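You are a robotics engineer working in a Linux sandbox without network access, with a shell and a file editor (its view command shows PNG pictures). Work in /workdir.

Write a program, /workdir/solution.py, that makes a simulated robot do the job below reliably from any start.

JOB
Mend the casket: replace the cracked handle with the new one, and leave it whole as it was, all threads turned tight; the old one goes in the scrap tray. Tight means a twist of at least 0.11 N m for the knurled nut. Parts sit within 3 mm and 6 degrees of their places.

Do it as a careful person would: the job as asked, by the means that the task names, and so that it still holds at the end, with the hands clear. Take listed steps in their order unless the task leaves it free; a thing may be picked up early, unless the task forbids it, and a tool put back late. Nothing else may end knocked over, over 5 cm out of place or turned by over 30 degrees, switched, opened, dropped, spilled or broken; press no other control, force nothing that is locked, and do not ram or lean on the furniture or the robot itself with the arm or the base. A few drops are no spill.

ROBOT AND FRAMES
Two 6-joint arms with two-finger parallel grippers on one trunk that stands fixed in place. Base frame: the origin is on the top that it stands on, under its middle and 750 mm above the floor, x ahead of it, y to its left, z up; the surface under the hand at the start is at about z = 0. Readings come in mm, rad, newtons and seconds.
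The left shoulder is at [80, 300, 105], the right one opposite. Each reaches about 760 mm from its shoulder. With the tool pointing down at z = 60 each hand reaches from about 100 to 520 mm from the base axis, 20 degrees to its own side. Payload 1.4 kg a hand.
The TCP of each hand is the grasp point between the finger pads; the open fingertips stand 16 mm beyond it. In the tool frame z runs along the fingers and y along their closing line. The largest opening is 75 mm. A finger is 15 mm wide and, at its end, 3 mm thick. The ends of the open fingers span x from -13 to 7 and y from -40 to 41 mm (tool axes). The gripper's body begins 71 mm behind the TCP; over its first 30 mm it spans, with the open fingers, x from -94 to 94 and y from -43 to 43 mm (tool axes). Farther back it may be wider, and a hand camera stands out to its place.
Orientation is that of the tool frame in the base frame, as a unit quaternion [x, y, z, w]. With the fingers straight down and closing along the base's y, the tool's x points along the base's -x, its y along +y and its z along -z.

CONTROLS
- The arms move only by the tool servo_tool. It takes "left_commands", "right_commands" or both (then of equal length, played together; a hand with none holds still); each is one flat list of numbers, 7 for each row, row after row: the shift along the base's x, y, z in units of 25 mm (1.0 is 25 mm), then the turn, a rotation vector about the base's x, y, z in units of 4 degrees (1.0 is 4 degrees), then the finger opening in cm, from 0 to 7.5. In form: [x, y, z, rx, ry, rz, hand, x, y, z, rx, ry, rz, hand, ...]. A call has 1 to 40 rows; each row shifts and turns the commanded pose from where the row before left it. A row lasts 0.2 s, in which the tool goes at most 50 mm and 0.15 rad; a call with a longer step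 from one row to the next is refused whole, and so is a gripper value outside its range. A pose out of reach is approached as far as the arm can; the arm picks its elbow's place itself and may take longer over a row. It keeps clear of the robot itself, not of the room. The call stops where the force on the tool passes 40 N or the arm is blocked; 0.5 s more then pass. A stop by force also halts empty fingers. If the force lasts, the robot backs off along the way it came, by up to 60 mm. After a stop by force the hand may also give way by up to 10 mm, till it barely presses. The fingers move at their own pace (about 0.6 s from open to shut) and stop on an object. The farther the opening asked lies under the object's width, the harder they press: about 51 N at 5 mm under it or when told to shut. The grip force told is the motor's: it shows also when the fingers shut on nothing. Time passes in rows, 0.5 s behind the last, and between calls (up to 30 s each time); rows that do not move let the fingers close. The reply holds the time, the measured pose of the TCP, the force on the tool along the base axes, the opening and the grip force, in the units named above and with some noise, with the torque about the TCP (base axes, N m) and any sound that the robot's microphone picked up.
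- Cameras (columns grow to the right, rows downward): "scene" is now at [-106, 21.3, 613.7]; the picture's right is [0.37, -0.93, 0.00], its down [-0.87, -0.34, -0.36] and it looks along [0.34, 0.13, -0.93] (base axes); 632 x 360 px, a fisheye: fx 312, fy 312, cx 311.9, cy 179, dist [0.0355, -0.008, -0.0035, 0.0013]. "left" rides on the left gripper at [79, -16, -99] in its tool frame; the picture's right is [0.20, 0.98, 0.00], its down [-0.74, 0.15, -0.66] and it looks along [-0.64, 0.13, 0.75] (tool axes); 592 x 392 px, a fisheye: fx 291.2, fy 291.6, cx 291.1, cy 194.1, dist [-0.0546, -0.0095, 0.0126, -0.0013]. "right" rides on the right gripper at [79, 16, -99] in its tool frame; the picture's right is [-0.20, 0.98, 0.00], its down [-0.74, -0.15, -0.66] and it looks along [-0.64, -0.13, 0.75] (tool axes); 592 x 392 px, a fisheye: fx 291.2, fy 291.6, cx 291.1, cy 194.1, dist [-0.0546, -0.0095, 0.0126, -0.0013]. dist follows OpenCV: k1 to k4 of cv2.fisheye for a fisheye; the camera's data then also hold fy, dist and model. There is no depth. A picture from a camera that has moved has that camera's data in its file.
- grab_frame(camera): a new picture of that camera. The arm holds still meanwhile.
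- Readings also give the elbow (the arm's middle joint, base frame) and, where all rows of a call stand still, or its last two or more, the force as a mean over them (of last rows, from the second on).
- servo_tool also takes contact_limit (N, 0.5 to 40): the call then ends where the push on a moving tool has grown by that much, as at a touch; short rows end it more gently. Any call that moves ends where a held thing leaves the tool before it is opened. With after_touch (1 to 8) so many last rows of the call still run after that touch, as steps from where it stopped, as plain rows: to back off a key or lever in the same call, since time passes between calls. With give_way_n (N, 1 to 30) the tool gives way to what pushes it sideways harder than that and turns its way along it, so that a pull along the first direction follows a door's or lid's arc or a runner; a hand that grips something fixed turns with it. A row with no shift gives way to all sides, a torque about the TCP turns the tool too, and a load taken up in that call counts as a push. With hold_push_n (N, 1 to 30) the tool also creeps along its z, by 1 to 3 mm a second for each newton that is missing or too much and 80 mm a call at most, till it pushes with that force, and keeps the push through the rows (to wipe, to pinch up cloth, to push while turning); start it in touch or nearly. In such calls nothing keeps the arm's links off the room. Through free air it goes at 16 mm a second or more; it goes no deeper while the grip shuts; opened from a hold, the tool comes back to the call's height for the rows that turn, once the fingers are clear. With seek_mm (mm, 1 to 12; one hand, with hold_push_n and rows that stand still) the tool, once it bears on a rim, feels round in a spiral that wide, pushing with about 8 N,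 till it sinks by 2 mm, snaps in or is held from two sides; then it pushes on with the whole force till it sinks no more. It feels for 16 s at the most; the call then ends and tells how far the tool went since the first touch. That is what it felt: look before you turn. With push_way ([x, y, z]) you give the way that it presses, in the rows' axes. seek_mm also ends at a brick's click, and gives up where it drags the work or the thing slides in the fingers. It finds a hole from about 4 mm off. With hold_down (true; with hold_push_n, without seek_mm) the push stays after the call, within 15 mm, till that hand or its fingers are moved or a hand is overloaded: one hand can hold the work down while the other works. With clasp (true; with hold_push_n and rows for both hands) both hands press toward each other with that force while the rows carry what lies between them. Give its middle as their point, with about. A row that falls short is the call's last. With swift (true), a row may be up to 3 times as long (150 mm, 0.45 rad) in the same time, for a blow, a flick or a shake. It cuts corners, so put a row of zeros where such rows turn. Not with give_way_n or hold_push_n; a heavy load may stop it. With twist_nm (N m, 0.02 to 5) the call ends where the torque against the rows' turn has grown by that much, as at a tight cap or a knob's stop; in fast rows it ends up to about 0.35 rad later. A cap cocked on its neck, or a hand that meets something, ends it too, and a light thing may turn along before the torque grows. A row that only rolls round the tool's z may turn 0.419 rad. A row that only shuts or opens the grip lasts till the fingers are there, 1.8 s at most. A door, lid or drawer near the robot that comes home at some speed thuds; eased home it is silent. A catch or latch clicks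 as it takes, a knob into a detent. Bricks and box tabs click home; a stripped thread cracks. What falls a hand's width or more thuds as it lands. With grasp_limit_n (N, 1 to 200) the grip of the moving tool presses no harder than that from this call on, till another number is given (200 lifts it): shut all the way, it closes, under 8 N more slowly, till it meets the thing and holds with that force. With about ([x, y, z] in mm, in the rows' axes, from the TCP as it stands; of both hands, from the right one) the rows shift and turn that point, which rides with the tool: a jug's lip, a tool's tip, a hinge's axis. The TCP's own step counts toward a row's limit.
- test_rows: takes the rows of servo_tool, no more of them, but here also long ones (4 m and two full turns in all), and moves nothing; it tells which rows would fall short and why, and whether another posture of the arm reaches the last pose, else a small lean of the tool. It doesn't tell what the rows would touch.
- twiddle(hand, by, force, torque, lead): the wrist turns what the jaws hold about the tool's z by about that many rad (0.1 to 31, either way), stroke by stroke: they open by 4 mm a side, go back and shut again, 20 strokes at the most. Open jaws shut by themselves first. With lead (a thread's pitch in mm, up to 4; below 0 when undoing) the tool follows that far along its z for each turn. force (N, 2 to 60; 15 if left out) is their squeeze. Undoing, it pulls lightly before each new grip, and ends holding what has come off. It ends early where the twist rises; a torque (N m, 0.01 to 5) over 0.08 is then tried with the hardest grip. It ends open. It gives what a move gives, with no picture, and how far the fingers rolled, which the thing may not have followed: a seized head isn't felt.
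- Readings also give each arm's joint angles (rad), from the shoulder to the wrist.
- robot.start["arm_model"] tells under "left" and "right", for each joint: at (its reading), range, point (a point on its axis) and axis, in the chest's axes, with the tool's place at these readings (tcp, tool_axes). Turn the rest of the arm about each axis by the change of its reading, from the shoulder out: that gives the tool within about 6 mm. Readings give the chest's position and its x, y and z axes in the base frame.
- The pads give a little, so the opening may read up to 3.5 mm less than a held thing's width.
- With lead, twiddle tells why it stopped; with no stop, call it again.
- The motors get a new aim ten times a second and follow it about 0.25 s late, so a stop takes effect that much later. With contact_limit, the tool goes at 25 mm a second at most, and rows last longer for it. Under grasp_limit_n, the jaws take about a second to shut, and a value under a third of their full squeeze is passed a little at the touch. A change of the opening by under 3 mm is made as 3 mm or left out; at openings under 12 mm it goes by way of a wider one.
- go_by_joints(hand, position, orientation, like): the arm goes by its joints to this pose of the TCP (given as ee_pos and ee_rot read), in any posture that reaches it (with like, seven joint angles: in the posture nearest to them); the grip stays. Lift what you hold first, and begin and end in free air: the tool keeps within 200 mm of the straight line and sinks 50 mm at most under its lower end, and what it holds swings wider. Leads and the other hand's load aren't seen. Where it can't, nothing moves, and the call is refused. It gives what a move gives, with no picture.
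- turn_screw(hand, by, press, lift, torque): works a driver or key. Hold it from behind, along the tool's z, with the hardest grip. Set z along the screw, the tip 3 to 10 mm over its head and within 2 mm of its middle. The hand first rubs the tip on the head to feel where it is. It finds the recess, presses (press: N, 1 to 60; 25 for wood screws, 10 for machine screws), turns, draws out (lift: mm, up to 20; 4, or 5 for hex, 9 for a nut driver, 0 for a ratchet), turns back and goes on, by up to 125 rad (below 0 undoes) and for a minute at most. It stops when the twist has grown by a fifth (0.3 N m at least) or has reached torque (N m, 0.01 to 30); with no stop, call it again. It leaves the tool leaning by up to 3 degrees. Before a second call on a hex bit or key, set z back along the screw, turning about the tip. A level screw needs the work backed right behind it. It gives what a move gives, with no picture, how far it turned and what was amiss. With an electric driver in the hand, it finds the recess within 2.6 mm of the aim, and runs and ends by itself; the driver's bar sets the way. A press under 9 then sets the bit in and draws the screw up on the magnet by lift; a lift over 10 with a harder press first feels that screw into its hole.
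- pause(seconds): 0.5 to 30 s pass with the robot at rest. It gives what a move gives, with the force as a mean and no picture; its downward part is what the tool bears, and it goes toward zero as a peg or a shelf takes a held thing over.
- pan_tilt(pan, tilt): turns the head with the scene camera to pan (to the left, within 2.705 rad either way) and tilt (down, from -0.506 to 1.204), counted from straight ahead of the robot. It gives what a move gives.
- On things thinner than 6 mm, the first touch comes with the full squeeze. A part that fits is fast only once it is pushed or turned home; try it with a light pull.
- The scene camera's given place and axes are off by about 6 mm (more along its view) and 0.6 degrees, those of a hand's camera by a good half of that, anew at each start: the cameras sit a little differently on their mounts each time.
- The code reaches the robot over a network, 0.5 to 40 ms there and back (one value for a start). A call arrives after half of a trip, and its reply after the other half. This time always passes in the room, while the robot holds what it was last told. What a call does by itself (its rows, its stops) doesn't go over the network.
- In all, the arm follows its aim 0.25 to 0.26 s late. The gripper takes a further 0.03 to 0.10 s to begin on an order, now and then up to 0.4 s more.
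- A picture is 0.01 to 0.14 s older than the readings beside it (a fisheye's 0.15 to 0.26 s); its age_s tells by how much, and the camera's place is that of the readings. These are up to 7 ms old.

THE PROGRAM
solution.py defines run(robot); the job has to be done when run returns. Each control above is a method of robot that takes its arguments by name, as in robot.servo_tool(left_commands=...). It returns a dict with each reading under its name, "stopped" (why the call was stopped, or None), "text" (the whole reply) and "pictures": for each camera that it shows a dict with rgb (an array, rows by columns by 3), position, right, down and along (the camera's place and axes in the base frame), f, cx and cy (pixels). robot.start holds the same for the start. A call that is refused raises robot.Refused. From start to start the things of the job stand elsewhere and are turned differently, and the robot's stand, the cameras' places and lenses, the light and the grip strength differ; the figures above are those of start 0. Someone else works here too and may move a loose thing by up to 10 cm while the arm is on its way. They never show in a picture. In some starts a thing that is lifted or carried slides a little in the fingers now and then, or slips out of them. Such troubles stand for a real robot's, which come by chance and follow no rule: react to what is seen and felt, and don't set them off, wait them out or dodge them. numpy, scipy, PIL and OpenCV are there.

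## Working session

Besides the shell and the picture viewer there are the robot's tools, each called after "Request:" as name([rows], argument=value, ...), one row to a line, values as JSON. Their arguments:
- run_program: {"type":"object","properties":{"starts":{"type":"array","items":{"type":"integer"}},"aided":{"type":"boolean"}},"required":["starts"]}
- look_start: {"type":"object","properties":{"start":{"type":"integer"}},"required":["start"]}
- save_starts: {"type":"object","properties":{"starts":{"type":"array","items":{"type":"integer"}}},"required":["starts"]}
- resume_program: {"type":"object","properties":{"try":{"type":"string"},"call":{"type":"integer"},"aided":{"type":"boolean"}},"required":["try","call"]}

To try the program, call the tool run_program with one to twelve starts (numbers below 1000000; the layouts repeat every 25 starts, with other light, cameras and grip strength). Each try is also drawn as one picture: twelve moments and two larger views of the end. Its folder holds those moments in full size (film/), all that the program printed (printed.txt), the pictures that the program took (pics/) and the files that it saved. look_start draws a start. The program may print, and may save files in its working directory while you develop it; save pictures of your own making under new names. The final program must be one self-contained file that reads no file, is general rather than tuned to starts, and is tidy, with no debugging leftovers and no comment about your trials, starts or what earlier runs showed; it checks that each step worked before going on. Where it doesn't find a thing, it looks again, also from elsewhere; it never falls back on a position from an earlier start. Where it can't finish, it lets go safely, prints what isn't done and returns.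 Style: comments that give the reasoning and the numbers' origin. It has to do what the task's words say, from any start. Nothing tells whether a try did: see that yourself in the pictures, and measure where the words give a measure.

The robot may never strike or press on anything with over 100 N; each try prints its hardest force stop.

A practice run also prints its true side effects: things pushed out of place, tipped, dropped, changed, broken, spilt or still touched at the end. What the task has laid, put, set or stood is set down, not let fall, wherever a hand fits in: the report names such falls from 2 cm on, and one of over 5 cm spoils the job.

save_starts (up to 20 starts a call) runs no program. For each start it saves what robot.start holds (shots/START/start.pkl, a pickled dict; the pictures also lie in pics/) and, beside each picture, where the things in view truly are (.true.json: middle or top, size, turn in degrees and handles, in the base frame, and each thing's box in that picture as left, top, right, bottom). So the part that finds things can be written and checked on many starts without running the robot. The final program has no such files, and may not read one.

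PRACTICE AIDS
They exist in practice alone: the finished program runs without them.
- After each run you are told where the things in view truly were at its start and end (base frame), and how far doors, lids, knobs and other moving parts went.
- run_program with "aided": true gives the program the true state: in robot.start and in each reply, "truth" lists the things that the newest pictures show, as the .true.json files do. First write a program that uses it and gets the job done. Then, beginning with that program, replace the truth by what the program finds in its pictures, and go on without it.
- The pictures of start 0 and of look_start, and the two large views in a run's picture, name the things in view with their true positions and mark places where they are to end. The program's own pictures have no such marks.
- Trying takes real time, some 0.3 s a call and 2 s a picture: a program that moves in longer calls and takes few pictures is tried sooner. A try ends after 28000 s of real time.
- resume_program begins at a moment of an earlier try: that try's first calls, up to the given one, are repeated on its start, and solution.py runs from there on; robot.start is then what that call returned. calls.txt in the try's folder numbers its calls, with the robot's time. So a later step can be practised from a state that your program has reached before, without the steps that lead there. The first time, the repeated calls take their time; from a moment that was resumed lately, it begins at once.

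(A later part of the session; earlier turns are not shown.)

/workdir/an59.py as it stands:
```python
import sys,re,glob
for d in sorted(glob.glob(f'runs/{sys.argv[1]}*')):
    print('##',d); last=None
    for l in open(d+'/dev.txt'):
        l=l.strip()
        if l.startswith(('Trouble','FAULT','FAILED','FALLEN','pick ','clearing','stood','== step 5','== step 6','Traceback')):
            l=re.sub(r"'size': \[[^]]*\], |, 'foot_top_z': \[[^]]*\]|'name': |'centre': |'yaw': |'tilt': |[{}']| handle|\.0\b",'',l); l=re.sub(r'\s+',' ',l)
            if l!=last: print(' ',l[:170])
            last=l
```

Request:
run_program(starts=[400,401,402,404,407,409,412,416,417,419], aided=true)

```text
start 400: the program ran to its end; ended at 896 s after 618 calls; force stops 0; side effects: none; picture: runs/036_start400/film.png
truly, at the start (base frame, mm): green casket middle [201.0, 122.0, 42.0], turned -92.0 degrees; new handle middle [387.0, 112.0, 18.0], turned 56.0 degrees; knurled nut middle [205.0, 202.0, 81.0], turned -92.0 degrees; knurled nut middle [199.0, 42.0, 81.0], turned -92.0 degrees; cracked handle middle [202.0, 122.0, 79.0], turned -92.0 degrees; scrap tray top [245.0, 367.0, 4.0], turned -90.0 degrees; red box bag middle [395.0, -380.0, 56.0], turned -90.0 degrees; corner guard middle [352.0, -188.0, 21.0], turned 180.0 degrees; leather rosette middle [417.0, -155.0, 27.0], turned -90.0 degrees; corner guard middle [292.0, -188.0, 21.0], turned 180.0 degrees; peg board middle [357.0, -155.0, 15.0], turned -90.0 degrees; scrap tray middle [245.0, 367.0, 13.0], turned -90.0 degrees; corner guard middle [352.0, -122.0, 21.0], turned 90.0 degrees; corner guard middle [292.0, -122.0, 21.0], turned 90.0 degrees; beeswax stick middle [370.0, 520.0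, 28.0], turned -82.0 degrees; leaflet middle [639.0, -380.0, 133.0], turned -90.0 degrees
truly, at the end (base frame, mm): green casket middle [200.0, 123.0, 42.0], turned -92.0 degrees; new handle middle [201.0, 123.0, 80.0], turned -92.0 degrees; handle collar middle [242.0, 171.0, 66.0], turned -92.0 degrees; handle collar middle [238.0, 72.0, 66.0], turned -94.0 degrees; knurled nut middle [165.0, 175.0, 69.0], turned -94.0 degrees; knurled nut middle [162.0, 74.0, 69.0], turned -108.0 degrees; cracked handle middle [240.0, 368.0, 22.0], turned -180.0 degrees; scrap tray top [245.0, 367.0, 4.0], turned -90.0 degrees; red box bag middle [395.0, -380.0, 56.0], turned -90.0 degrees; scrap tray middle [245.0, 367.0, 13.0], turned -90.0 degrees; corner guard middle [292.0, -188.0, 21.0], turned 180.0 degrees; corner guard middle [352.0, -188.0, 21.0], turned 180.0 degrees; corner guard middle [292.0, -122.0, 21.0], turned 90.0 degrees; peg board middle [357.0, -155.0, 15.0], turned -90.0 degrees; corner guard middle [352.0, -122.0, 21.0], turned 90.0 degrees; leather rosette middle [417.0, -155.0, 27.0], turned -90.0 degrees
FAULT old edge [128. -25. 122.] [-1.6   0.26  0.35]
Trouble: thrown
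FAULT new lid [ -0. -14. 122.] [ 0.81  0.12 -0.72]
Trouble: thrown
Trouble: the left arm has no way to [448. 170. 135.]
FAULT new lid [  4. -10. 122.] [-0.9   0.29 -0.81]
Trouble: thrown
== step 6 done at call 618
real 502 cpu 57 calls 619

start 401: the program ran to its end; ended at 746 s after 539 calls; force stops 0; side effects: none; picture: runs/036_start401/film.png
truly, at the start (base frame, mm): green casket middle [379.0, 109.0, 42.0], turned -70.0 degrees; new handle middle [386.0, -76.0, 18.0], turned -173.0 degrees; handle collar middle [352.0, 184.0, 71.0], turned -70.0 degrees; handle collar middle [408.0, 34.0, 71.0], turned -70.0 degrees; knurled nut middle [352.0, 184.0, 81.0], turned -70.0 degrees; knurled nut middle [408.0, 34.0, 81.0], turned -70.0 degrees; cracked handle middle [380.0, 109.0, 79.0], turned -70.0 degrees; scrap tray top [245.0, 317.0, 4.0], turned -90.0 degrees; corner guard middle [352.0, -238.0, 21.0], turned 180.0 degrees; leather rosette middle [417.0, -205.0, 27.0], turned -90.0 degrees; peg board middle [357.0, -205.0, 15.0], turned -90.0 degrees; corner guard middle [292.0, -238.0, 21.0], turned 180.0 degrees; red box bag middle [395.0, -430.0, 56.0], turned -90.0 degrees; corner guard middle [352.0, -172.0, 21.0], turned 90.0 degrees; scrap tray middle [245.0, 317.0, 13.0], turned -90.0 degrees; corner guard middle [292.0, -172.0, 21.0], turned 90.0 degrees
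truly, at the end (base frame, mm): green casket middle [377.0, 109.0, 42.0], turned -71.0 degrees; new handle middle [427.0, -97.0, 11.0], turned -168.0 degrees; handle collar middle [325.0, 143.0, 66.0], turned -71.0 degrees; handle collar middle [358.0, 50.0, 66.0], turned -71.0 degrees; knurled nut middle [397.0, 169.0, 69.0], turned -81.0 degrees; knurled nut middle [428.0, 73.0, 69.0], turned -74.0 degrees; cracked handle middle [242.0, 319.0, 22.0], turned 1.0 degrees; scrap tray top [245.0, 318.0, 4.0], turned -90.0 degrees; black spindle nut middle [290.0, 460.0, 8.0], turned -90.0 degrees; beeswax stick middle [370.0, 470.0, 28.0], turned -82.0 degrees; brass spacer middle [215.0, 465.0, 6.0], turned -90.0 degrees; scrap tray middle [245.0, 318.0, 13.0], turned -90.0 degrees; felt buff middle [310.0, 540.0, 9.0], turned -90.0 degrees; grooved burnisher middle [220.0, 545.0, 16.0], turned -90.0 degrees; corner guard middle [352.0, -172.0, 21.0], turned 90.0 degrees; corner guard middle [292.0, -172.0, 21.0], turned 90.0 degrees
FAULT old edge [-118.  -26.  122.] [-0.88  0.16  0.28]
Trouble: thrown
FAULT new lid [ 20.  -6. 122.] [ 0.01 -0.15 -0.64]
Trouble: thrown
FAULT new edge [125. -29. 122.] [ 0.27  0.19 -0.38]
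Trouble: thrown
Trouble: the casket is not where it was
Trouble: [406. -81. 135.] is out of the right arm's reach
Trouble: [407. -82. 135.] is out of the right arm's reach
FAILED 6 fitting the new handle
FAILED 6 fitting the new handle
real 441 cpu 40 calls 540

start 402: the program ran to its end; ended at 927 s after 615 calls; force stops 0; side effects: none; picture: runs/036_start402/film.png
truly, at the start (base frame, mm): green casket middle [312.0, 130.0, 42.0], turned -62.0 degrees; new handle middle [289.0, -91.0, 18.0], turned 166.0 degrees; handle collar middle [277.0, 201.0, 71.0], turned -62.0 degrees; handle collar middle [351.0, 60.0, 71.0], turned -62.0 degrees; knurled nut middle [277.0, 201.0, 81.0], turned -62.0 degrees; knurled nut middle [351.0, 60.0, 81.0], turned -62.0 degrees; cracked handle middle [314.0, 131.0, 79.0], turned -62.0 degrees; scrap tray top [245.0, 317.0, 4.0], turned -90.0 degrees; corner guard middle [352.0, -238.0, 21.0], turned 180.0 degrees; leather rosette middle [417.0, -205.0, 27.0], turned -90.0 degrees; peg board middle [357.0, -205.0, 15.0], turned -90.0 degrees; corner guard middle [292.0, -238.0, 21.0], turned 180.0 degrees; red box bag middle [395.0, -430.0, 56.0], turned -90.0 degrees; corner guard middle [352.0, -172.0, 21.0], turned 90.0 degrees; scrap tray middle [245.0, 317.0, 13.0], turned -90.0 degrees; corner guard middle [292.0, -172.0, 21.0], turned 90.0 degrees
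truly, at the end (base frame, mm): green casket middle [311.0, 131.0, 42.0], turned -62.0 degrees; new handle middle [340.0, -3.0, 11.0], turned 171.0 degrees; handle collar middle [245.0, 156.0, 66.0], turned -69.0 degrees; handle collar middle [302.0, 69.0, 66.0], turned -58.0 degrees; knurled nut middle [320.0, 195.0, 69.0], turned -81.0 degrees; knurled nut middle [370.0, 105.0, 69.0], turned -72.0 degrees; cracked handle middle [239.0, 316.0, 22.0], turned 0.0 degrees; scrap tray top [245.0, 317.0, 4.0], turned -90.0 degrees; red box bag middle [395.0, -430.0, 56.0], turned -90.0 degrees; corner guard middle [352.0, -172.0, 21.0], turned 90.0 degrees; corner guard middle [292.0, -172.0, 21.0], turned 90.0 degrees; leaflet middle [558.0, 98.0, 133.0], turned -86.0 degrees; leather rosette middle [417.0, -205.0, 27.0], turned -90.0 degrees; peg board middle [357.0, -205.0, 15.0], turned -90.0 degrees; corner guard middle [292.0, -238.0, 21.0], turned 180.0 degrees; corner guard middle [352.0, -238.0, 21.0], turned 180.0 degrees
FAULT old edge [-103.   14.  122.] [-1.63 -0.04  0.22]
Trouble: thrown
FAULT new bench [ 160. -106.  122.] [-0.44  0.22 -0.86]
Trouble: thrown
Trouble: there is no room to stand a handle up
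Trouble: there is no room to stand a handle up
Trouble: there is no room to stand a handle up
Trouble: there is no room to stand a handle up
FAILED 6 fitting the new handle
FAILED 6 fitting the new handle
real 524 cpu 68 calls 616

start 404: the program ran to its end; ended at 686 s after 465 calls; force stops 0; side effects: jewel case is still touched; picture: runs/036_start404/film.png
truly, at the start (base frame, mm): green casket middle [328.0, 132.0, 42.0], turned -65.0 degrees; new handle middle [299.0, -71.0, 18.0], turned 13.0 degrees; handle collar middle [296.0, 205.0, 71.0], turned -65.0 degrees; handle collar middle [363.0, 60.0, 71.0], turned -65.0 degrees; knurled nut middle [296.0, 205.0, 81.0], turned -65.0 degrees; knurled nut middle [363.0, 60.0, 81.0], turned -65.0 degrees; cracked handle middle [329.0, 132.0, 79.0], turned -65.0 degrees; scrap tray top [245.0, 317.0, 4.0], turned -90.0 degrees; corner guard middle [352.0, -238.0, 21.0], turned 180.0 degrees; leather rosette middle [417.0, -205.0, 27.0], turned -90.0 degrees; peg board middle [357.0, -205.0, 15.0], turned -90.0 degrees; corner guard middle [292.0, -238.0, 21.0], turned 180.0 degrees; red box bag middle [395.0, -430.0, 56.0], turned -90.0 degrees; corner guard middle [352.0, -172.0, 21.0], turned 90.0 degrees; scrap tray middle [245.0, 317.0, 13.0], turned -90.0 degrees; corner guard middle [292.0, -172.0, 21.0], turned 90.0 degrees
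truly, at the end (base frame, mm): green casket middle [343.0, 151.0, 42.0], turned -56.0 degrees; new handle middle [299.0, -71.0, 18.0], turned 13.0 degrees; handle collar middle [284.0, 172.0, 66.0], turned -56.0 degrees; handle collar middle [340.0, 90.0, 66.0], turned -56.0 degrees; cracked handle middle [125.0, -13.0, 11.0], turned -46.0 degrees; red box bag middle [395.0, -430.0, 56.0], turned -90.0 degrees; corner guard middle [292.0, -172.0, 21.0], turned 90.0 degrees; corner guard middle [292.0, -238.0, 21.0], turned 180.0 degrees; corner guard middle [352.0, -238.0, 21.0], turned 180.0 degrees; corner guard middle [352.0, -172.0, 21.0], turned 90.0 degrees; peg board middle [357.0, -205.0, 15.0], turned -90.0 degrees; leather rosette middle [417.0, -205.0, 27.0], turned -90.0 degrees; scrap tray middle [246.0, 318.0, 13.0], turned -89.0 degrees; leaflet middle [639.0, -430.0, 133.0], turned -90.0 degrees; masking frame middle [355.0, -800.0, 16.0], turned 0.0 degrees; frame rest middle [355.0, -800.0, 6.0], turned 0.0 degrees
FAULT old tray [-205.   26.  122.] [-1.67  0.3   0.56]
Trouble: thrown
Trouble: the cracked handle doesn't stand up
Trouble: [136.  -3. 125.] is out of the left arm's reach
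Trouble in letting go: [136.  -3. 125.] is out of the left arm's reach
Trouble: [135.  -3. 125.] is out of the left arm's reach
Trouble in letting go: [136.  -3. 125.] is out of the left arm's reach
Trouble: [135.  -3. 125.] is out of the left arm's reach
Trouble in letting go: [135.  -4. 125.] is out of the left arm's reach
FAILED 5 scrapping the cracked handle
FAILED 5 scrapping the cracked handle
real 410 cpu 41 calls 466

start 407: the program ran to its end; ended at 462 s after 313 calls; force stops 0; side effects: none; picture: runs/036_start407/film.png
truly, at the start (base frame, mm): green casket middle [332.0, 116.0, 42.0], turned -84.0 degrees; new handle middle [154.0, 261.0, 18.0], turned -100.0 degrees; handle collar middle [325.0, 196.0, 71.0], turned -84.0 degrees; knurled nut middle [325.0, 196.0, 81.0], turned -84.0 degrees; knurled nut middle [342.0, 36.0, 81.0], turned -84.0 degrees; cracked handle middle [333.0, 116.0, 79.0], turned -84.0 degrees; scrap tray top [245.0, 417.0, 4.0], turned -90.0 degrees; red box bag middle [395.0, -330.0, 56.0], turned -90.0 degrees; corner guard middle [352.0, -138.0, 21.0], turned 180.0 degrees; leaflet middle [576.0, 199.0, 133.0], turned -79.0 degrees; corner guard middle [292.0, -138.0, 21.0], turned 180.0 degrees; leather rosette middle [417.0, -105.0, 27.0], turned -90.0 degrees; scrap tray middle [245.0, 417.0, 13.0], turned -90.0 degrees; peg board middle [357.0, -105.0, 15.0], turned -90.0 degrees; leaflet middle [639.0, -330.0, 133.0], turned -90.0 degrees; corner guard middle [352.0, -72.0, 21.0], turned 90.0 degrees
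truly, at the end (base frame, mm): green casket middle [332.0, 116.0, 42.0], turned -84.0 degrees; new handle middle [154.0, 261.0, 18.0], turned -100.0 degrees; handle collar middle [291.0, 161.0, 66.0], turned -83.0 degrees; handle collar middle [300.0, 63.0, 66.0], turned -83.0 degrees; knurled nut middle [365.0, 170.0, 69.0], turned -92.0 degrees; knurled nut middle [374.0, 71.0, 69.0], turned -103.0 degrees; cracked handle middle [195.0, -78.0, 18.0], turned -101.0 degrees; scrap tray top [245.0, 417.0, 4.0], turned -90.0 degrees; corner guard middle [292.0, -72.0, 21.0], turned 90.0 degrees; corner guard middle [292.0, -138.0, 21.0], turned 180.0 degrees; red box bag middle [395.0, -330.0, 56.0], turned -90.0 degrees; corner guard middle [352.0, -72.0, 21.0], turned 90.0 degrees; corner guard middle [352.0, -138.0, 21.0], turned 180.0 degrees; peg board middle [357.0, -105.0, 15.0], turned -90.0 degrees; leather rosette middle [417.0, -105.0, 27.0], turned -90.0 degrees; masking frame middle [355.0, -700.0, 16.0], turned 0.0 degrees
Trouble: the fingers are 0 mm apart, not 24
FAULT old bench [-174.   -6.  122.] [-0.39  0.24  0.79]
Trouble: thrown
Trouble: the left arm has no way to [148. -82. 135.]
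Trouble: the left arm has no way to [148. -82. 135.]
Trouble: the left arm has no way to [148. -82. 135.]
Trouble: the left arm has no way to [148. -82. 135.]
FAILED 5 scrapping the cracked handle
FAILED 5 scrapping the cracked handle
real 284 cpu 18 calls 314

start 409: the program ran to its end; ended at 459 s after 314 calls; force stops 0; side effects: none; picture: runs/036_start409/film.png
truly, at the start (base frame, mm): green casket middle [357.0, 20.0, 42.0], turned -91.0 degrees; new handle middle [169.0, 99.0, 18.0], turned 137.0 degrees; handle collar middle [360.0, 100.0, 71.0], turned -91.0 degrees; handle collar middle [357.0, -60.0, 71.0], turned -91.0 degrees; knurled nut middle [360.0, 100.0, 81.0], turned -91.0 degrees; knurled nut middle [357.0, -60.0, 81.0], turned -91.0 degrees; cracked handle middle [359.0, 20.0, 79.0], turned -91.0 degrees; scrap tray top [245.0, 317.0, 4.0], turned -90.0 degrees; corner guard middle [352.0, -238.0, 21.0], turned 180.0 degrees; leather rosette middle [417.0, -205.0, 27.0], turned -90.0 degrees; red box bag middle [395.0, -430.0, 56.0], turned -90.0 degrees; peg board middle [357.0, -205.0, 15.0], turned -90.0 degrees; corner guard middle [292.0, -238.0, 21.0], turned 180.0 degrees; corner guard middle [352.0, -172.0, 21.0], turned 90.0 degrees; scrap tray middle [245.0, 317.0, 13.0], turned -90.0 degrees; corner guard middle [292.0, -172.0, 21.0], turned 90.0 degrees
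truly, at the end (base frame, mm): green casket middle [354.0, 22.0, 42.0], turned -93.0 degrees; new handle middle [169.0, 99.0, 18.0], turned 137.0 degrees; handle collar middle [398.0, 71.0, 66.0], turned -92.0 degrees; handle collar middle [390.0, -30.0, 66.0], turned -94.0 degrees; knurled nut middle [320.0, 72.0, 69.0], turned -99.0 degrees; knurled nut middle [314.0, -25.0, 69.0], turned -101.0 degrees; cracked handle middle [222.0, -97.0, 18.0], turned 90.0 degrees; scrap tray top [245.0, 317.0, 4.0], turned -90.0 degrees; corner guard middle [292.0, -172.0, 21.0], turned 90.0 degrees; red box bag middle [395.0, -430.0, 56.0], turned -90.0 degrees; corner guard middle [292.0, -238.0, 21.0], turned 180.0 degrees; corner guard middle [352.0, -172.0, 21.0], turned 90.0 degrees; peg board middle [357.0, -205.0, 15.0], turned -90.0 degrees; corner guard middle [352.0, -238.0, 21.0], turned 180.0 degrees; leather rosette middle [417.0, -205.0, 27.0], turned -90.0 degrees; leaflet middle [639.0, -430.0, 133.0], turned -90.0 degrees
FAULT old lid [ 40.  17. 122.] [-2.14  0.19  0.65]
Trouble: thrown
Trouble: the left arm was stopped: out of reach
Trouble: the left arm has no way to [166. -95. 135.]
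Trouble: the left arm has no way to [166. -95. 135.]
Trouble: the left arm has no way to [166. -95. 135.]
FAILED 5 scrapping the cracked handle
FAILED 5 scrapping the cracked handle
real 296 cpu 18 calls 315

start 412: the program ran to its end; ended at 818 s after 568 calls; force stops 0; side effects: none; picture: runs/036_start412/film.png
truly, at the start (base frame, mm): green casket middle [330.0, 68.0, 42.0], turned -93.0 degrees; new handle middle [171.0, 141.0, 18.0], turned -125.0 degrees; handle collar middle [337.0, 148.0, 71.0], turned -93.0 degrees; knurled nut middle [337.0, 148.0, 81.0], turned -93.0 degrees; knurled nut middle [327.0, -12.0, 81.0], turned -93.0 degrees; cracked handle middle [332.0, 68.0, 79.0], turned -93.0 degrees; scrap tray top [245.0, 317.0, 4.0], turned -90.0 degrees; corner guard middle [352.0, -238.0, 21.0], turned 180.0 degrees; leather rosette middle [417.0, -205.0, 27.0], turned -90.0 degrees; peg board middle [357.0, -205.0, 15.0], turned -90.0 degrees; red box bag middle [395.0, -430.0, 56.0], turned -90.0 degrees; corner guard middle [292.0, -238.0, 21.0], turned 180.0 degrees; corner guard middle [352.0, -172.0, 21.0], turned 90.0 degrees; scrap tray middle [245.0, 317.0, 13.0], turned -90.0 degrees; corner guard middle [292.0, -172.0, 21.0], turned 90.0 degrees; beeswax stick middle [370.0, 470.0, 28.0], turned -82.0 degrees
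truly, at the end (base frame, mm): green casket middle [330.0, 69.0, 42.0], turned -94.0 degrees; new handle middle [160.0, -14.0, 18.0], turned 76.0 degrees; handle collar middle [374.0, 114.0, 66.0], turned -93.0 degrees; handle collar middle [368.0, 16.0, 66.0], turned -94.0 degrees; knurled nut middle [296.0, 121.0, 69.0], turned -109.0 degrees; knurled nut middle [292.0, 20.0, 69.0], turned -52.0 degrees; cracked handle middle [231.0, 318.0, 22.0], turned 0.0 degrees; scrap tray top [245.0, 317.0, 4.0], turned -90.0 degrees; red box bag middle [395.0, -430.0, 56.0], turned -90.0 degrees; corner guard middle [292.0, -172.0, 21.0], turned 90.0 degrees; corner guard middle [292.0, -238.0, 21.0], turned 180.0 degrees; corner guard middle [352.0, -238.0, 21.0], turned 180.0 degrees; corner guard middle [352.0, -172.0, 21.0], turned 90.0 degrees; peg board middle [357.0, -205.0, 15.0], turned -90.0 degrees; leather rosette middle [417.0, -205.0, 27.0], turned -90.0 degrees; scrap tray middle [245.0, 317.0, 13.0], turned -90.0 degrees
Trouble: the left arm was stopped: stopped in row 13 (left hand): the held thing left the tool; the commanded
FAULT old tray [254.  81. 122.] [-1.28  0.14  0.58]
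Trouble: thrown
FAULT new edge [ 27.  75. 122.] [-2.18  0.13 -0.03]
Trouble: thrown
Trouble: the left arm was stopped: out of reach
Trouble: [182. -14. 125.] is out of the left arm's reach
Trouble in letting go: [183. -13. 125.] is out of the left arm's reach
Trouble: [183. -13. 125.] is out of the left arm's reach
Trouble in letting go: [183. -13. 125.] is out of the left arm's reach
Trouble: [183. -13. 125.] is out of the left arm's reach
Trouble in letting go: [184. -14. 125.] is out of the left arm's reach
FAILED 6 fitting the new handle
real 484 cpu 63 calls 569

start 416: the program ran to its end; ended at 781 s after 576 calls; force stops 0; side effects: none; picture: runs/036_start416/film.png
truly, at the start (base frame, mm): green casket middle [372.0, 260.0, 42.0], turned -105.0 degrees; new handle middle [208.0, 19.0, 18.0], turned 19.0 degrees; handle collar middle [395.0, 336.0, 71.0], turned -105.0 degrees; handle collar middle [352.0, 182.0, 71.0], turned -105.0 degrees; knurled nut middle [395.0, 336.0, 81.0], turned -105.0 degrees; knurled nut middle [352.0, 182.0, 81.0], turned -105.0 degrees; cracked handle middle [374.0, 259.0, 79.0], turned -105.0 degrees; scrap tray top [200.0, 207.0, 4.0], turned -169.0 degrees; red box bag middle [395.0, -330.0, 56.0], turned -90.0 degrees; corner guard middle [352.0, -138.0, 21.0], turned 180.0 degrees; leaflet middle [592.0, 202.0, 133.0], turned -92.0 degrees; corner guard middle [292.0, -138.0, 21.0], turned 180.0 degrees; leather rosette middle [417.0, -105.0, 27.0], turned -90.0 degrees; peg board middle [357.0, -105.0, 15.0], turned -90.0 degrees; leaflet middle [639.0, -330.0, 133.0], turned -90.0 degrees; scrap tray middle [200.0, 207.0, 13.0], turned -169.0 degrees
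truly, at the end (base frame, mm): green casket middle [371.0, 260.0, 42.0], turned -106.0 degrees; new handle middle [285.0, 175.0, 58.0], turned 115.0 degrees; handle collar middle [423.0, 296.0, 66.0], turned -105.0 degrees; handle collar middle [395.0, 201.0, 66.0], turned -106.0 degrees; knurled nut middle [350.0, 317.0, 69.0], turned -118.0 degrees; knurled nut middle [323.0, 221.0, 69.0], turned -134.0 degrees; cracked handle middle [201.0, 210.0, 22.0], turned -79.0 degrees; scrap tray top [200.0, 206.0, 4.0], turned -169.0 degrees; red box bag middle [395.0, -330.0, 56.0], turned -90.0 degrees; black spindle nut middle [290.0, 560.0, 8.0], turned -90.0 degrees; beeswax stick middle [370.0, 570.0, 28.0], turned -82.0 degrees; scrap tray middle [200.0, 206.0, 13.0], turned -169.0 degrees; felt buff middle [310.0, 640.0, 9.0], turned -90.0 degrees; steel collar middle [145.0, 590.0, 5.0], turned -90.0 degrees; corner guard middle [292.0, -138.0, 21.0], turned 180.0 degrees; orange guide nut middle [390.0, 645.0, 8.0], turned -90.0 degrees
FAULT old bench [-79. 125. 122.] [-2.16  0.16  0.8 ]
Trouble: thrown
FAULT new edge [-127.   42.  122.] [ 0.65  0.04 -0.13]
Trouble: thrown
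Trouble: the left arm was stopped: out of reach
FAULT new edge [-85.  50. 122.] [-1.8  -0.17  0.29]
Trouble: thrown
Trouble: the new handle is out of reach
Trouble: the new handle is out of reach
FAILED 6 fitting the new handle
FAILED 6 fitting the new handle
real 478 cpu 79 calls 577

start 417: the program ran to its end; ended at 498 s after 328 calls; force stops 0; side effects: none; picture: runs/036_start417/film.png
truly, at the start (base frame, mm): green casket middle [226.0, 90.0, 42.0], turned -73.0 degrees; new handle middle [363.0, 16.0, 18.0], turned -99.0 degrees; handle collar middle [251.0, 14.0, 71.0], turned -73.0 degrees; knurled nut middle [203.0, 166.0, 81.0], turned -73.0 degrees; knurled nut middle [251.0, 14.0, 81.0], turned -73.0 degrees; cracked handle middle [227.0, 90.0, 79.0], turned -73.0 degrees; scrap tray top [245.0, 317.0, 4.0], turned -90.0 degrees; corner guard middle [352.0, -238.0, 21.0], turned 180.0 degrees; leather rosette middle [417.0, -205.0, 27.0], turned -90.0 degrees; peg board middle [357.0, -205.0, 15.0], turned -90.0 degrees; red box bag middle [395.0, -430.0, 56.0], turned -90.0 degrees; corner guard middle [292.0, -238.0, 21.0], turned 180.0 degrees; corner guard middle [352.0, -172.0, 21.0], turned 90.0 degrees; scrap tray middle [245.0, 317.0, 13.0], turned -90.0 degrees; corner guard middle [292.0, -172.0, 21.0], turned 90.0 degrees; beeswax stick middle [370.0, 470.0, 28.0], turned -82.0 degrees
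truly, at the end (base frame, mm): green casket middle [225.0, 91.0, 42.0], turned -72.0 degrees; new handle middle [363.0, 16.0, 18.0], turned -99.0 degrees; handle collar middle [174.0, 128.0, 66.0], turned -74.0 degrees; handle collar middle [205.0, 32.0, 66.0], turned -72.0 degrees; knurled nut middle [246.0, 153.0, 69.0], turned -77.0 degrees; knurled nut middle [278.0, 56.0, 69.0], turned -100.0 degrees; cracked handle middle [453.0, 231.0, 11.0], turned -73.0 degrees; scrap tray top [245.0, 317.0, 4.0], turned -90.0 degrees; leaflet middle [581.0, 118.0, 133.0], turned -90.0 degrees; red box bag middle [395.0, -430.0, 56.0], turned -90.0 degrees; corner guard middle [292.0, -238.0, 21.0], turned 180.0 degrees; corner guard middle [352.0, -238.0, 21.0], turned 180.0 degrees; scrap tray middle [245.0, 317.0, 13.0], turned -90.0 degrees; peg board middle [357.0, -205.0, 15.0], turned -90.0 degrees; corner guard middle [292.0, -172.0, 21.0], turned 90.0 degrees; leather rosette middle [417.0, -205.0, 27.0], turned -90.0 degrees
FAULT old edge [-114.   47.  122.] [-0.92 -0.04  0.17]
Trouble: thrown
Trouble: there is no room to stand a handle up
Trouble: the left arm has no way to [422. 203. 135.]
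Trouble: the left arm has no way to [422. 203. 135.]
Trouble: the left arm has no way to [422. 203. 135.]
FAILED 5 scrapping the cracked handle
FAILED 5 scrapping the cracked handle
real 313 cpu 24 calls 329

start 419: the program ran to its end; ended at 623 s after 399 calls; force stops 0; side effects: none; picture: runs/036_start419/film.png
truly, at the start (base frame, mm): green casket middle [194.0, 108.0, 42.0], turned -78.0 degrees; new handle middle [382.0, -39.0, 18.0], turned -64.0 degrees; knurled nut middle [179.0, 187.0, 81.0], turned -78.0 degrees; knurled nut middle [212.0, 30.0, 81.0], turned -78.0 degrees; cracked handle middle [196.0, 108.0, 79.0], turned -78.0 degrees; scrap tray top [245.0, 317.0, 4.0], turned -90.0 degrees; corner guard middle [352.0, -238.0, 21.0], turned 180.0 degrees; leather rosette middle [417.0, -205.0, 27.0], turned -90.0 degrees; peg board middle [357.0, -205.0, 15.0], turned -90.0 degrees; red box bag middle [395.0, -430.0, 56.0], turned -90.0 degrees; corner guard middle [292.0, -238.0, 21.0], turned 180.0 degrees; corner guard middle [352.0, -172.0, 21.0], turned 90.0 degrees; scrap tray middle [245.0, 317.0, 13.0], turned -90.0 degrees; corner guard middle [292.0, -172.0, 21.0], turned 90.0 degrees; beeswax stick middle [370.0, 470.0, 28.0], turned -82.0 degrees; black spindle nut middle [290.0, 460.0, 8.0], turned -90.0 degrees
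truly, at the end (base frame, mm): green casket middle [193.0, 109.0, 42.0], turned -78.0 degrees; new handle middle [382.0, -39.0, 18.0], turned -64.0 degrees; handle collar middle [147.0, 150.0, 66.0], turned -77.0 degrees; handle collar middle [167.0, 53.0, 66.0], turned -77.0 degrees; knurled nut middle [220.0, 165.0, 69.0], turned -98.0 degrees; knurled nut middle [241.0, 70.0, 69.0], turned -92.0 degrees; cracked handle middle [280.0, 279.0, 32.0], turned -58.0 degrees; scrap tray top [245.0, 318.0, 4.0], turned -90.0 degrees; scrap tray middle [245.0, 318.0, 13.0], turned -90.0 degrees; red box bag middle [395.0, -430.0, 56.0], turned -90.0 degrees; black spindle nut middle [290.0, 460.0, 8.0], turned -90.0 degrees; brass spacer middle [215.0, 465.0, 6.0], turned -90.0 degrees; beeswax stick middle [370.0, 470.0, 28.0], turned -82.0 degrees; corner guard middle [292.0, -238.0, 21.0], turned 180.0 degrees; corner guard middle [352.0, -238.0, 21.0], turned 180.0 degrees; steel collar middle [145.0, 490.0, 5.0], turned -90.0 degrees
FAULT old bench [-161.   80.  122.] [-1.52  0.15  0.7 ]
Trouble: thrown
Trouble: there is no room to stand a handle up
Trouble: there is no room to stand a handle up
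Trouble: there is no room to stand a handle up
Trouble: there is no room to stand a handle up
FAILED 5 scrapping the cracked handle
FAILED 5 scrapping the cracked handle
real 375 cpu 40 calls 400
```

```bash
cd /workdir && python3 an59.py 036 | sed 's/FALLEN cracked/Fc/; s/FALLEN new/Fn/; s/\[cracked, /[/; s/\[new, /[/; s/Trouble: /T:/; s/\. / /g; s/\.\]/]/g' | grep -v "T:thrown\|letting go" | awk '{k=substr($0,1,22); if (c[k]++<2 || $1=="##") print; if ($1=="##") delete c}' | cut -c1-110
```

```text
## runs/036_start400
  FAULT old edge [128 -25 122] [-1.6 0.26 0.35]
  Fc 0.96 [241 250 58] [-103 -13 -15] [[231, 252, 64], -101, 14]
  Fc 0.94 [239 251 58] [77 12 0] [[231, 252, 64], -101, 14]
  pick 0 [239.11 251.83 66.71 1.34 0 0 ]
  clearing 0.005 [403.02 230.37 28 1.2 0.2 -0 ]
  stood [399.11 232.03 19.13 1.19 0.19 0.07] 18.1
  Fc 0.94 [399 233 12] [-113 -2 -8] [[391, 235, 18], -110, 0]
  Fc 0.95 [399 227 8] [67 0 13] [[391, 235, 18], -110, 0]
  == step 5 done at call 337
  FAULT new lid [ -0 -14 122] [ 0.81 0.12 -0.72]
  Fn 0.69 [360 72 4] [ 64 -6 -107] [[351, 80, 11], 60, 96]
  Fn 0.8 [360 76 9] [ 57 2 -91] [[351, 80, 11], 60, 96]
  pick 0 [351.02 80.8 7 0.99 0 0 ]
  clearing 0.017 [491.23 212.49 28 -1.4 -0 1.2 ]
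  stood [493.54 215.49 27.14 -1.4 -0.06 1.21] 13.8
  T:the left arm has no way to [448 170 135]
  FAULT new lid [ 4 -10 122] [-0.9 0.29 -0.81]
  Fn 0.88 [279 73 51] [161 -23 36] [[273, 79, 57], -19, 36]
  Fn 0.91 [281 75 49] [159 -22 29] [[273, 79, 57], -19, 36]
  pick 0 [285.35 78.39 55.66 -0.36 0 0 ]
  clearing 0.011 [423.03 187.6 28 -1.5 0.34 0.53]
  stood [429.98 180.73 19.47 -1.5 0.34 0.51] 17
  Fn 0.93 [429 188 9] [107 -1 0] [[419, 190, 18], -72, 0]
  Fn 0.93 [428 186 9] [-74 1 -6] [[419, 190, 18], -72, 0]
  == step 6 done at call 618
## runs/036_start401
  FAULT old edge [-118 -26 122] [-0.88 0.16 0.28]
  Fc 0.89 [317 211 56] [-49 -30 -9] [[312, 207, 58], -51, 27]
  Fc 0.92 [316 209 50] [-50 -27 -4] [[312, 207, 58], -51, 27]
  pick 2.2 [296.79 232.09 38.57 -0.84 0.15 0 ]
  clearing 0.001 [191.54 41.45 28 -2.3 -0.31 0.1 ]
  stood [189.97 49.78 15.01 -2.33 -0.4 -0.01] 18.2
  Fc 0.92 [165 21 14] [44 -0 11] [[159, 23, 18], -134, 0]
  Fc 0.92 [164 23 14] [46 -1 -6] [[159, 23, 18], -134, 0]
  == step 5 done at call 353
  FAULT new lid [ 20 -6 122] [ 0.01 -0.15 -0.64]
  FAULT new edge [125 -29 122] [ 0.27 0.19 -0.38]
  T:the casket is not where it was
  T:[406 -81 135] is out of the right arms reach
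  T:[407 -82 135] is out of the right arms reach
  FAILED 6 fitting the new
## runs/036_start402
  FAULT old edge [-103 14 122] [-1.63 -0.04 0.22]
  Fc 0.87 [260 230 55] [104 22 -44] [[258, 232, 61], -76, 45]
  Fc 0.89 [260 230 58] [102 19 -48] [[258, 232, 61], -76, 45]
  pick 0.8 [250.07 245.41 57.01 -1.48 0 0 ]
  clearing 0.005 [109.39 14.22 28 -1 -0.12 -0.87]
  stood [107.1 14.95 26.08 -1.01 -0.18 -0.91] 16
  Fc 0.88 [123 3 14] [-39 -3 2] [[122, 7, 18], -39, 0]
  Fc 0.91 [122 2 14] [-40 -3 6] [[122, 7, 18], -39, 0]
  == step 5 done at call 333
  FAULT new bench [ 160 -106 122] [-0.44 0.22 -0.86]
  Fn 0.82 [336 -12 11] [175 0 -99] [[334, -6, 11], 176, 96]
  Fn 0.74 [335 -11 13] [174 -1 -87] [[334, -6, 11], 176, 96]
  pick 1.5 [363.57 -20.35 10.38 0.23 0 0 ]
  T:there is no room to stand a up
  Fn 0.75 [337 -11 12] [-8 1 84] [[337, -5, 11], 174, 96]
  Fn 0.74 [338 -11 12] [172 -1 -88] [[337, -5, 11], 174, 96]
  pick 1.5 [365.71 -20.83 9.62 0.19 0 0 ]
  T:there is no room to stand a up
  Fn 0.75 [338 -11 12] [-7 1 86] [[337, -5, 11], 174, 96]
  Fn 0.75 [338 -11 12] [173 -2 -89] [[337, -5, 11], 174, 96]
  pick 1.5 [366.26 -20.88 9.05 0.2 0 0 ]
  Fn 0.71 [337 -7 13] [170 -1 -94] [[338, -1, 11], 171, 96]
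  Fn 0.71 [339 -7 13] [169 -1 -88] [[338, -1, 11], 171, 96]
  pick 1.5 [366.03 -18.4 10.47 0.14 0 0 ]
  FAILED 6 fitting the new
## runs/036_start404
  FAULT old tray [-205 26 122] [-1.67 0.3 0.56]
  Fc 0.88 [297 325 15] [-162 5 -135] [[293, 321, 20], -161, 135]
  Fc 0.89 [299 325 16] [-161 4 -132] [[293, 321, 20], -161, 135]
  pick 5.8 [286.53 313.09 7 0.23 0 0 ]
  clearing 0.03 [114.39 -15.34 28 -1 0.13 -1.2 ]
  stood [110.65 -15.14 25.94 -1.01 0.08 -1.2 ] 15.2
  Fc 0.82 [124 -29 14] [129 -2 -93] [[116, -24, 11], 129, 96]
  Fc 0.86 [123 -30 13] [-52 3 87] [[116, -24, 11], 129, 96]
  pick 0 [114.06 -35.69 11.48 -0.91 0 0 ]
  clearing 0.034 [197.7 -54.17 28 0.4 0 -1.2 ]
  stood [195.2 -59.47 31.99 0.41 -0.07 -1.19] 13.7
  Fc 0.78 [205 -53 11] [-138 6 94] [[200, -47, 11], -142, 96]
  Fc 0.79 [206 -52 15] [ 40 -1 -91] [[200, -47, 11], -142, 96]
  pick 0 [199.66 -43.67 12.38 -2.44 0 0 ]
  clearing 0.034 [197.7 -54.17 28 0.4 -0 -1.2 ]
  stood [192.34 -58.46 31.92 0.41 -0.09 -1.21] 13.7
  T:the cracked doesnt stand up
  Fc 0.99 [182 -43 20] [-157 4 -170] [[172, -42, 17], 23, 167]
  Fc 0.99 [178 -45 22] [ 24 -7 166] [[172, -42, 17], 23, 167]
  pick 0 [179.3 -46.72 10.2 0.41 0 0 ]
  clearing 0.03 [114.39 -15.34 28 -1 0.13 -1.2 ]
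  stood [103.79 -13.43 14.94 -1 -0.04 -1.23] 17.5
  T:[136 -3 125] is out of the left arms reach
  T:[135 -3 125] is out of the left arms reach
  T:[135 -3 125] is out of the left arms reach
  FAILED 5 scrapping the cracked
## runs/036_start407
  T:the fingers are 0 mm apart, not 24
  FAULT old bench [-174 -6 122] [-0.39 0.24 0.79]
  Fc 0.86 [329 317 9] [153 -1 95] [[333, 311, 11], -27, 96]
  Fc 0.87 [331 317 8] [-26 2 -98] [[333, 311, 11], -27, 96]
  pick 0 [334.89 326.63 7 -0.45 0 0 ]
  clearing 0.012 [208.67 -82.34 28 -1.8 -0.01 1.2 ]
  stood [209.59 -81.25 30.92 -1.78 -0.05 1.25] 14
  T:the left arm has no way to [148 -82 135]
  FAILED 5 scrapping the cracked
## runs/036_start409
  FAULT old lid [ 40 17 122] [-2.14 0.19 0.65]
  Fc 0.83 [327 60 82] [ 54 1 -56] [[328, 56, 81], -126, 63]
  Fc 0.83 [328 60 77] [-127 -1 61] [[328, 56, 81], -126, 63]
  pick 0.1 [319.78 64.51 80.23 0.93 0 0 ]
  clearing 0.016 [ 219.44 -110 28 -1.6 0.01 1.06]
  stood [ 220.73 -102.2 27.89 -1.6 -0.07 1.1 ] 14.6
  T:the left arm was stopped: out of reach
  T:the left arm has no way to [166 -95 135]
  FAILED 5 scrapping the cracked
## runs/036_start412
  T:the left arm was stopped: stopped in row 13 (left hand): the held thing left the tool; the commanded pose 
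  FAULT old tray [254 81 122] [-1.28 0.14 0.58]
  Fc 0.91 [272 301 28] [-75 10 62] [[267, 296, 33], -74, 54]
  Fc 0.92 [273 298 27] [106 -10 -64] [[267, 296, 33], -74, 54]
  pick 0.8 [260.57 310.42 32.15 -1.43 0 0 ]
  clearing 0.018 [ 134.89 -133.6 28 -0.8 0.21 -1.1 ]
  stood [ 135.74 -133.71 24.2 -0.8 0.17 -1.1 ] 14.8
  Fc 0.87 [ 149 -140 15] [129 0 -7] [[144, -139, 18], -50, 0]
  Fc 0.88 [ 153 -145 12] [129 -0 -2] [[144, -139, 18], -50, 0]
  == step 5 done at call 356
  FAULT new edge [ 27 75 122] [-2.18 0.13 -0.03]
  Fn 0.97 [179 106 18] [ 86 7 -173] [[171, 105, 17], -92, 167]
  Fn 0.96 [179 104 17] [-92 -6 166] [[171, 105, 17], -92, 167]
  pick 0 [176.52 103.66 7 -1.61 0 0 ]
  clearing 0.027 [ 177.8 -123.97 28 0.5 0.1 -1.2 ]
  stood [ 177.69 -133.02 17.12 0.52 -0 -1.26] 17.6
  T:the left arm was stopped: out of reach
  Fn 0.87 [ 162 -105 12] [41 5 93] [[155, -102, 11], 44, 96]
  Fn 0.86 [ 162 -106 11] [41 1 91] [[155, -102, 11], 44, 96]
  pick 0 [ 169.3 -113.26 8.51 -2.42 0 0 ]
  clearing 0.012 [218.86 -11.92 28 -1.5 0 1.2 ]
  stood [223.74 -6.97 31.43 -1.52 -0.1 1.26] 13.7
  T:[182 -14 125] is out of the left arms reach
  T:[183 -13 125] is out of the left arms reach
  T:[183 -13 125] is out of the left arms reach
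  FAILED 6 fitting the new
## runs/036_start416
  FAULT old bench [-79 125 122] [-2.16 0.16 0.8 ]
  Fc 0.95 [220 196 19] [-109 -1 -18] [[242, 200, 23], -109, 4]
  Fc 0.95 [218 202 22] [72 6 7] [[242, 200, 23], -109, 4]
  pick 2.9 [219.96 203.24 30.67 -1.89 0 0 ]
  clearing 0.018 [398.39 68.5 28 -2.4 -0.11 0.12]
  stood [393.58 68.67 27.55 -2.4 -0.11 0.07] 17.9
  Fc 0.87 [394 63 11] [43 -1 5] [[413, 68, 18], -137, 0]
  Fc 0.87 [393 63 12] [-136 0 -8] [[413, 68, 18], -137, 0]
  == step 5 done at call 342
  FAULT new edge [-127 42 122] [ 0.65 0.04 -0.13]
  Fn 0.94 [305 157 51] [-113 19 9] [[323, 158, 59], 66, 20]
  Fn 0.92 [304 156 51] [-113 19 -3] [[323, 158, 59], 66, 20]
  pick 0.8 [297.9 141.14 53.41 -1.98 0 0 ]
  clearing 0.001 [109.29 14.22 28 -1.4 0.34 0.05]
  stood [108.73 10.27 26.07 -1.39 0.29 0.05] 17.9
  Fn 0.98 [106 26 18] [103 1 6] [[126, 28, 18], 102, 0]
  T:the left arm was stopped: out of reach
  FAULT new edge [-85 50 122] [-1.8 -0.17 0.29]
  T:the new is out of reach
  FAILED 6 fitting the new
## runs/036_start417
  FAULT old edge [-114 47 122] [-0.92 -0.04 0.17]
  Fc 0.71 [246 213 7] [157 -1 97] [[253, 214, 11], -22, 96]
  Fc 0.69 [246 212 10] [156 -1 89] [[253, 214, 11], -22, 96]
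  pick 5.5 [274.72 205.64 7.3 -0.75 -0.2 -0.2 ]
  T:there is no room to stand a up
  Fc 0.64 [245 212 9] [164 -3 98] [[253, 213, 11], -15, 96]
  Fc 0.64 [244 212 9] [ -16 2 -101] [[253, 213, 11], -15, 96]
  pick 5.5 [273.33 210.22 7 -0.6 -0.2 -0.2 ]
  clearing 0.078 [461.73 218.45 28 -1.2 -0.28 1.2 ]
  stood [458.09 223.43 37.42 -1.16 -0.33 1.22] 13.9
  T:the left arm has no way to [422 203 135]
  FAILED 5 scrapping the cracked
## runs/036_start419
  FAULT old bench [-161 80 122] [-1.52 0.15 0.7 ]
  Fc 0.78 [275 280 26] [111 -13 96] [[267, 273, 31], -70, 68]
  Fc 0.76 [275 280 29] [111 -11 90] [[267, 273, 31], -70, 68]
  pick 1.5 [269.01 310.27 32.52 -0.88 0 0 ]
  T:there is no room to stand a up
  Fc 0.75 [277 281 28] [112 -11 94] [[268, 274, 31], -68, 67]
  Fc 0.77 [276 281 28] [-67 12 -82] [[268, 274, 31], -68, 67]
  pick 1.5 [269.52 310.79 33.18 -0.84 0 0 ]
  T:there is no room to stand a up
  Fc 0.76 [282 282 29] [-66 11 -90] [[274, 276, 31], -66, 66]
  Fc 0.78 [282 280 26] [-67 14 -75] [[274, 276, 31], -66, 66]
  pick 1.5 [275.84 309.48 33.15 -0.85 0 0 ]
  Fc 0.76 [285 284 29] [118 -12 85] [[277, 278, 32], -62, 64]
  Fc 0.76 [285 285 27] [-61 14 -82] [[277, 278, 32], -62, 64]
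  pick 1.5 [275.03 313.79 33.15 -0.73 0 0 ]
  FAILED 5 scrapping the cracked
```

```bash
cd /workdir; ls; ls src old; wc -l src/* old/final_v8.py; ls runs | tail -5
```

```text
an1.py
an10.py
an11.py
an12.py
an13.py
an14.py
an15.py
an16.py
an17.py
an18.py
an19.py
an2.py
an20.py
an21.py
an22.py
an23.py
an24.py
an25.py
an26.py
an27.py
an28.py
an29.py
an3.py
an30.py
an31.py
an32.py
an33.py
an34.py
an35.py
an36.py
an37.py
an38.py
an39.py
an4.py
an40.py
an41.py
an42.py
an43.py
an44.py
an45.py
an46.py
an47.py
an48.py
an49.py
an5.py
an50.py
an51.py
an52.py
an53.py
an54.py
an55.py
an56.py
an57.py
an58.py
an59.py
an6.py
an60.py
an61.py
an7.py
an8.py
an9.py
build.sh
cal0.pkl
dev.py
discs2.pkl
final.sh
fing.pkl
fing2.pkl
kin.py
lint.py
mont.py
old
pic.py
pics
runs
shots
show.py
solution.py
src
start0
vis0.py
old:
a_base.py
b_arm.py
c_vis.py
final_v8.py
h_fault.py
h_fault2.py
v1
v2
v3
v4
v5
v6
v7
v8
x1.py
x2.py
x3.py
z_dev.py

src:
a_base.py
b_arm.py
c_vis.py
d_job.py
y_run.txt
z_dev.py
   310 src/a_base.py
   295 src/b_arm.py
   317 src/c_vis.py
  1035 src/d_job.py
    13 src/y_run.txt
    52 src/z_dev.py
  1803 old/final_v8.py
  3825 total
036_start409
036_start412
036_start416
036_start417
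036_start419
```

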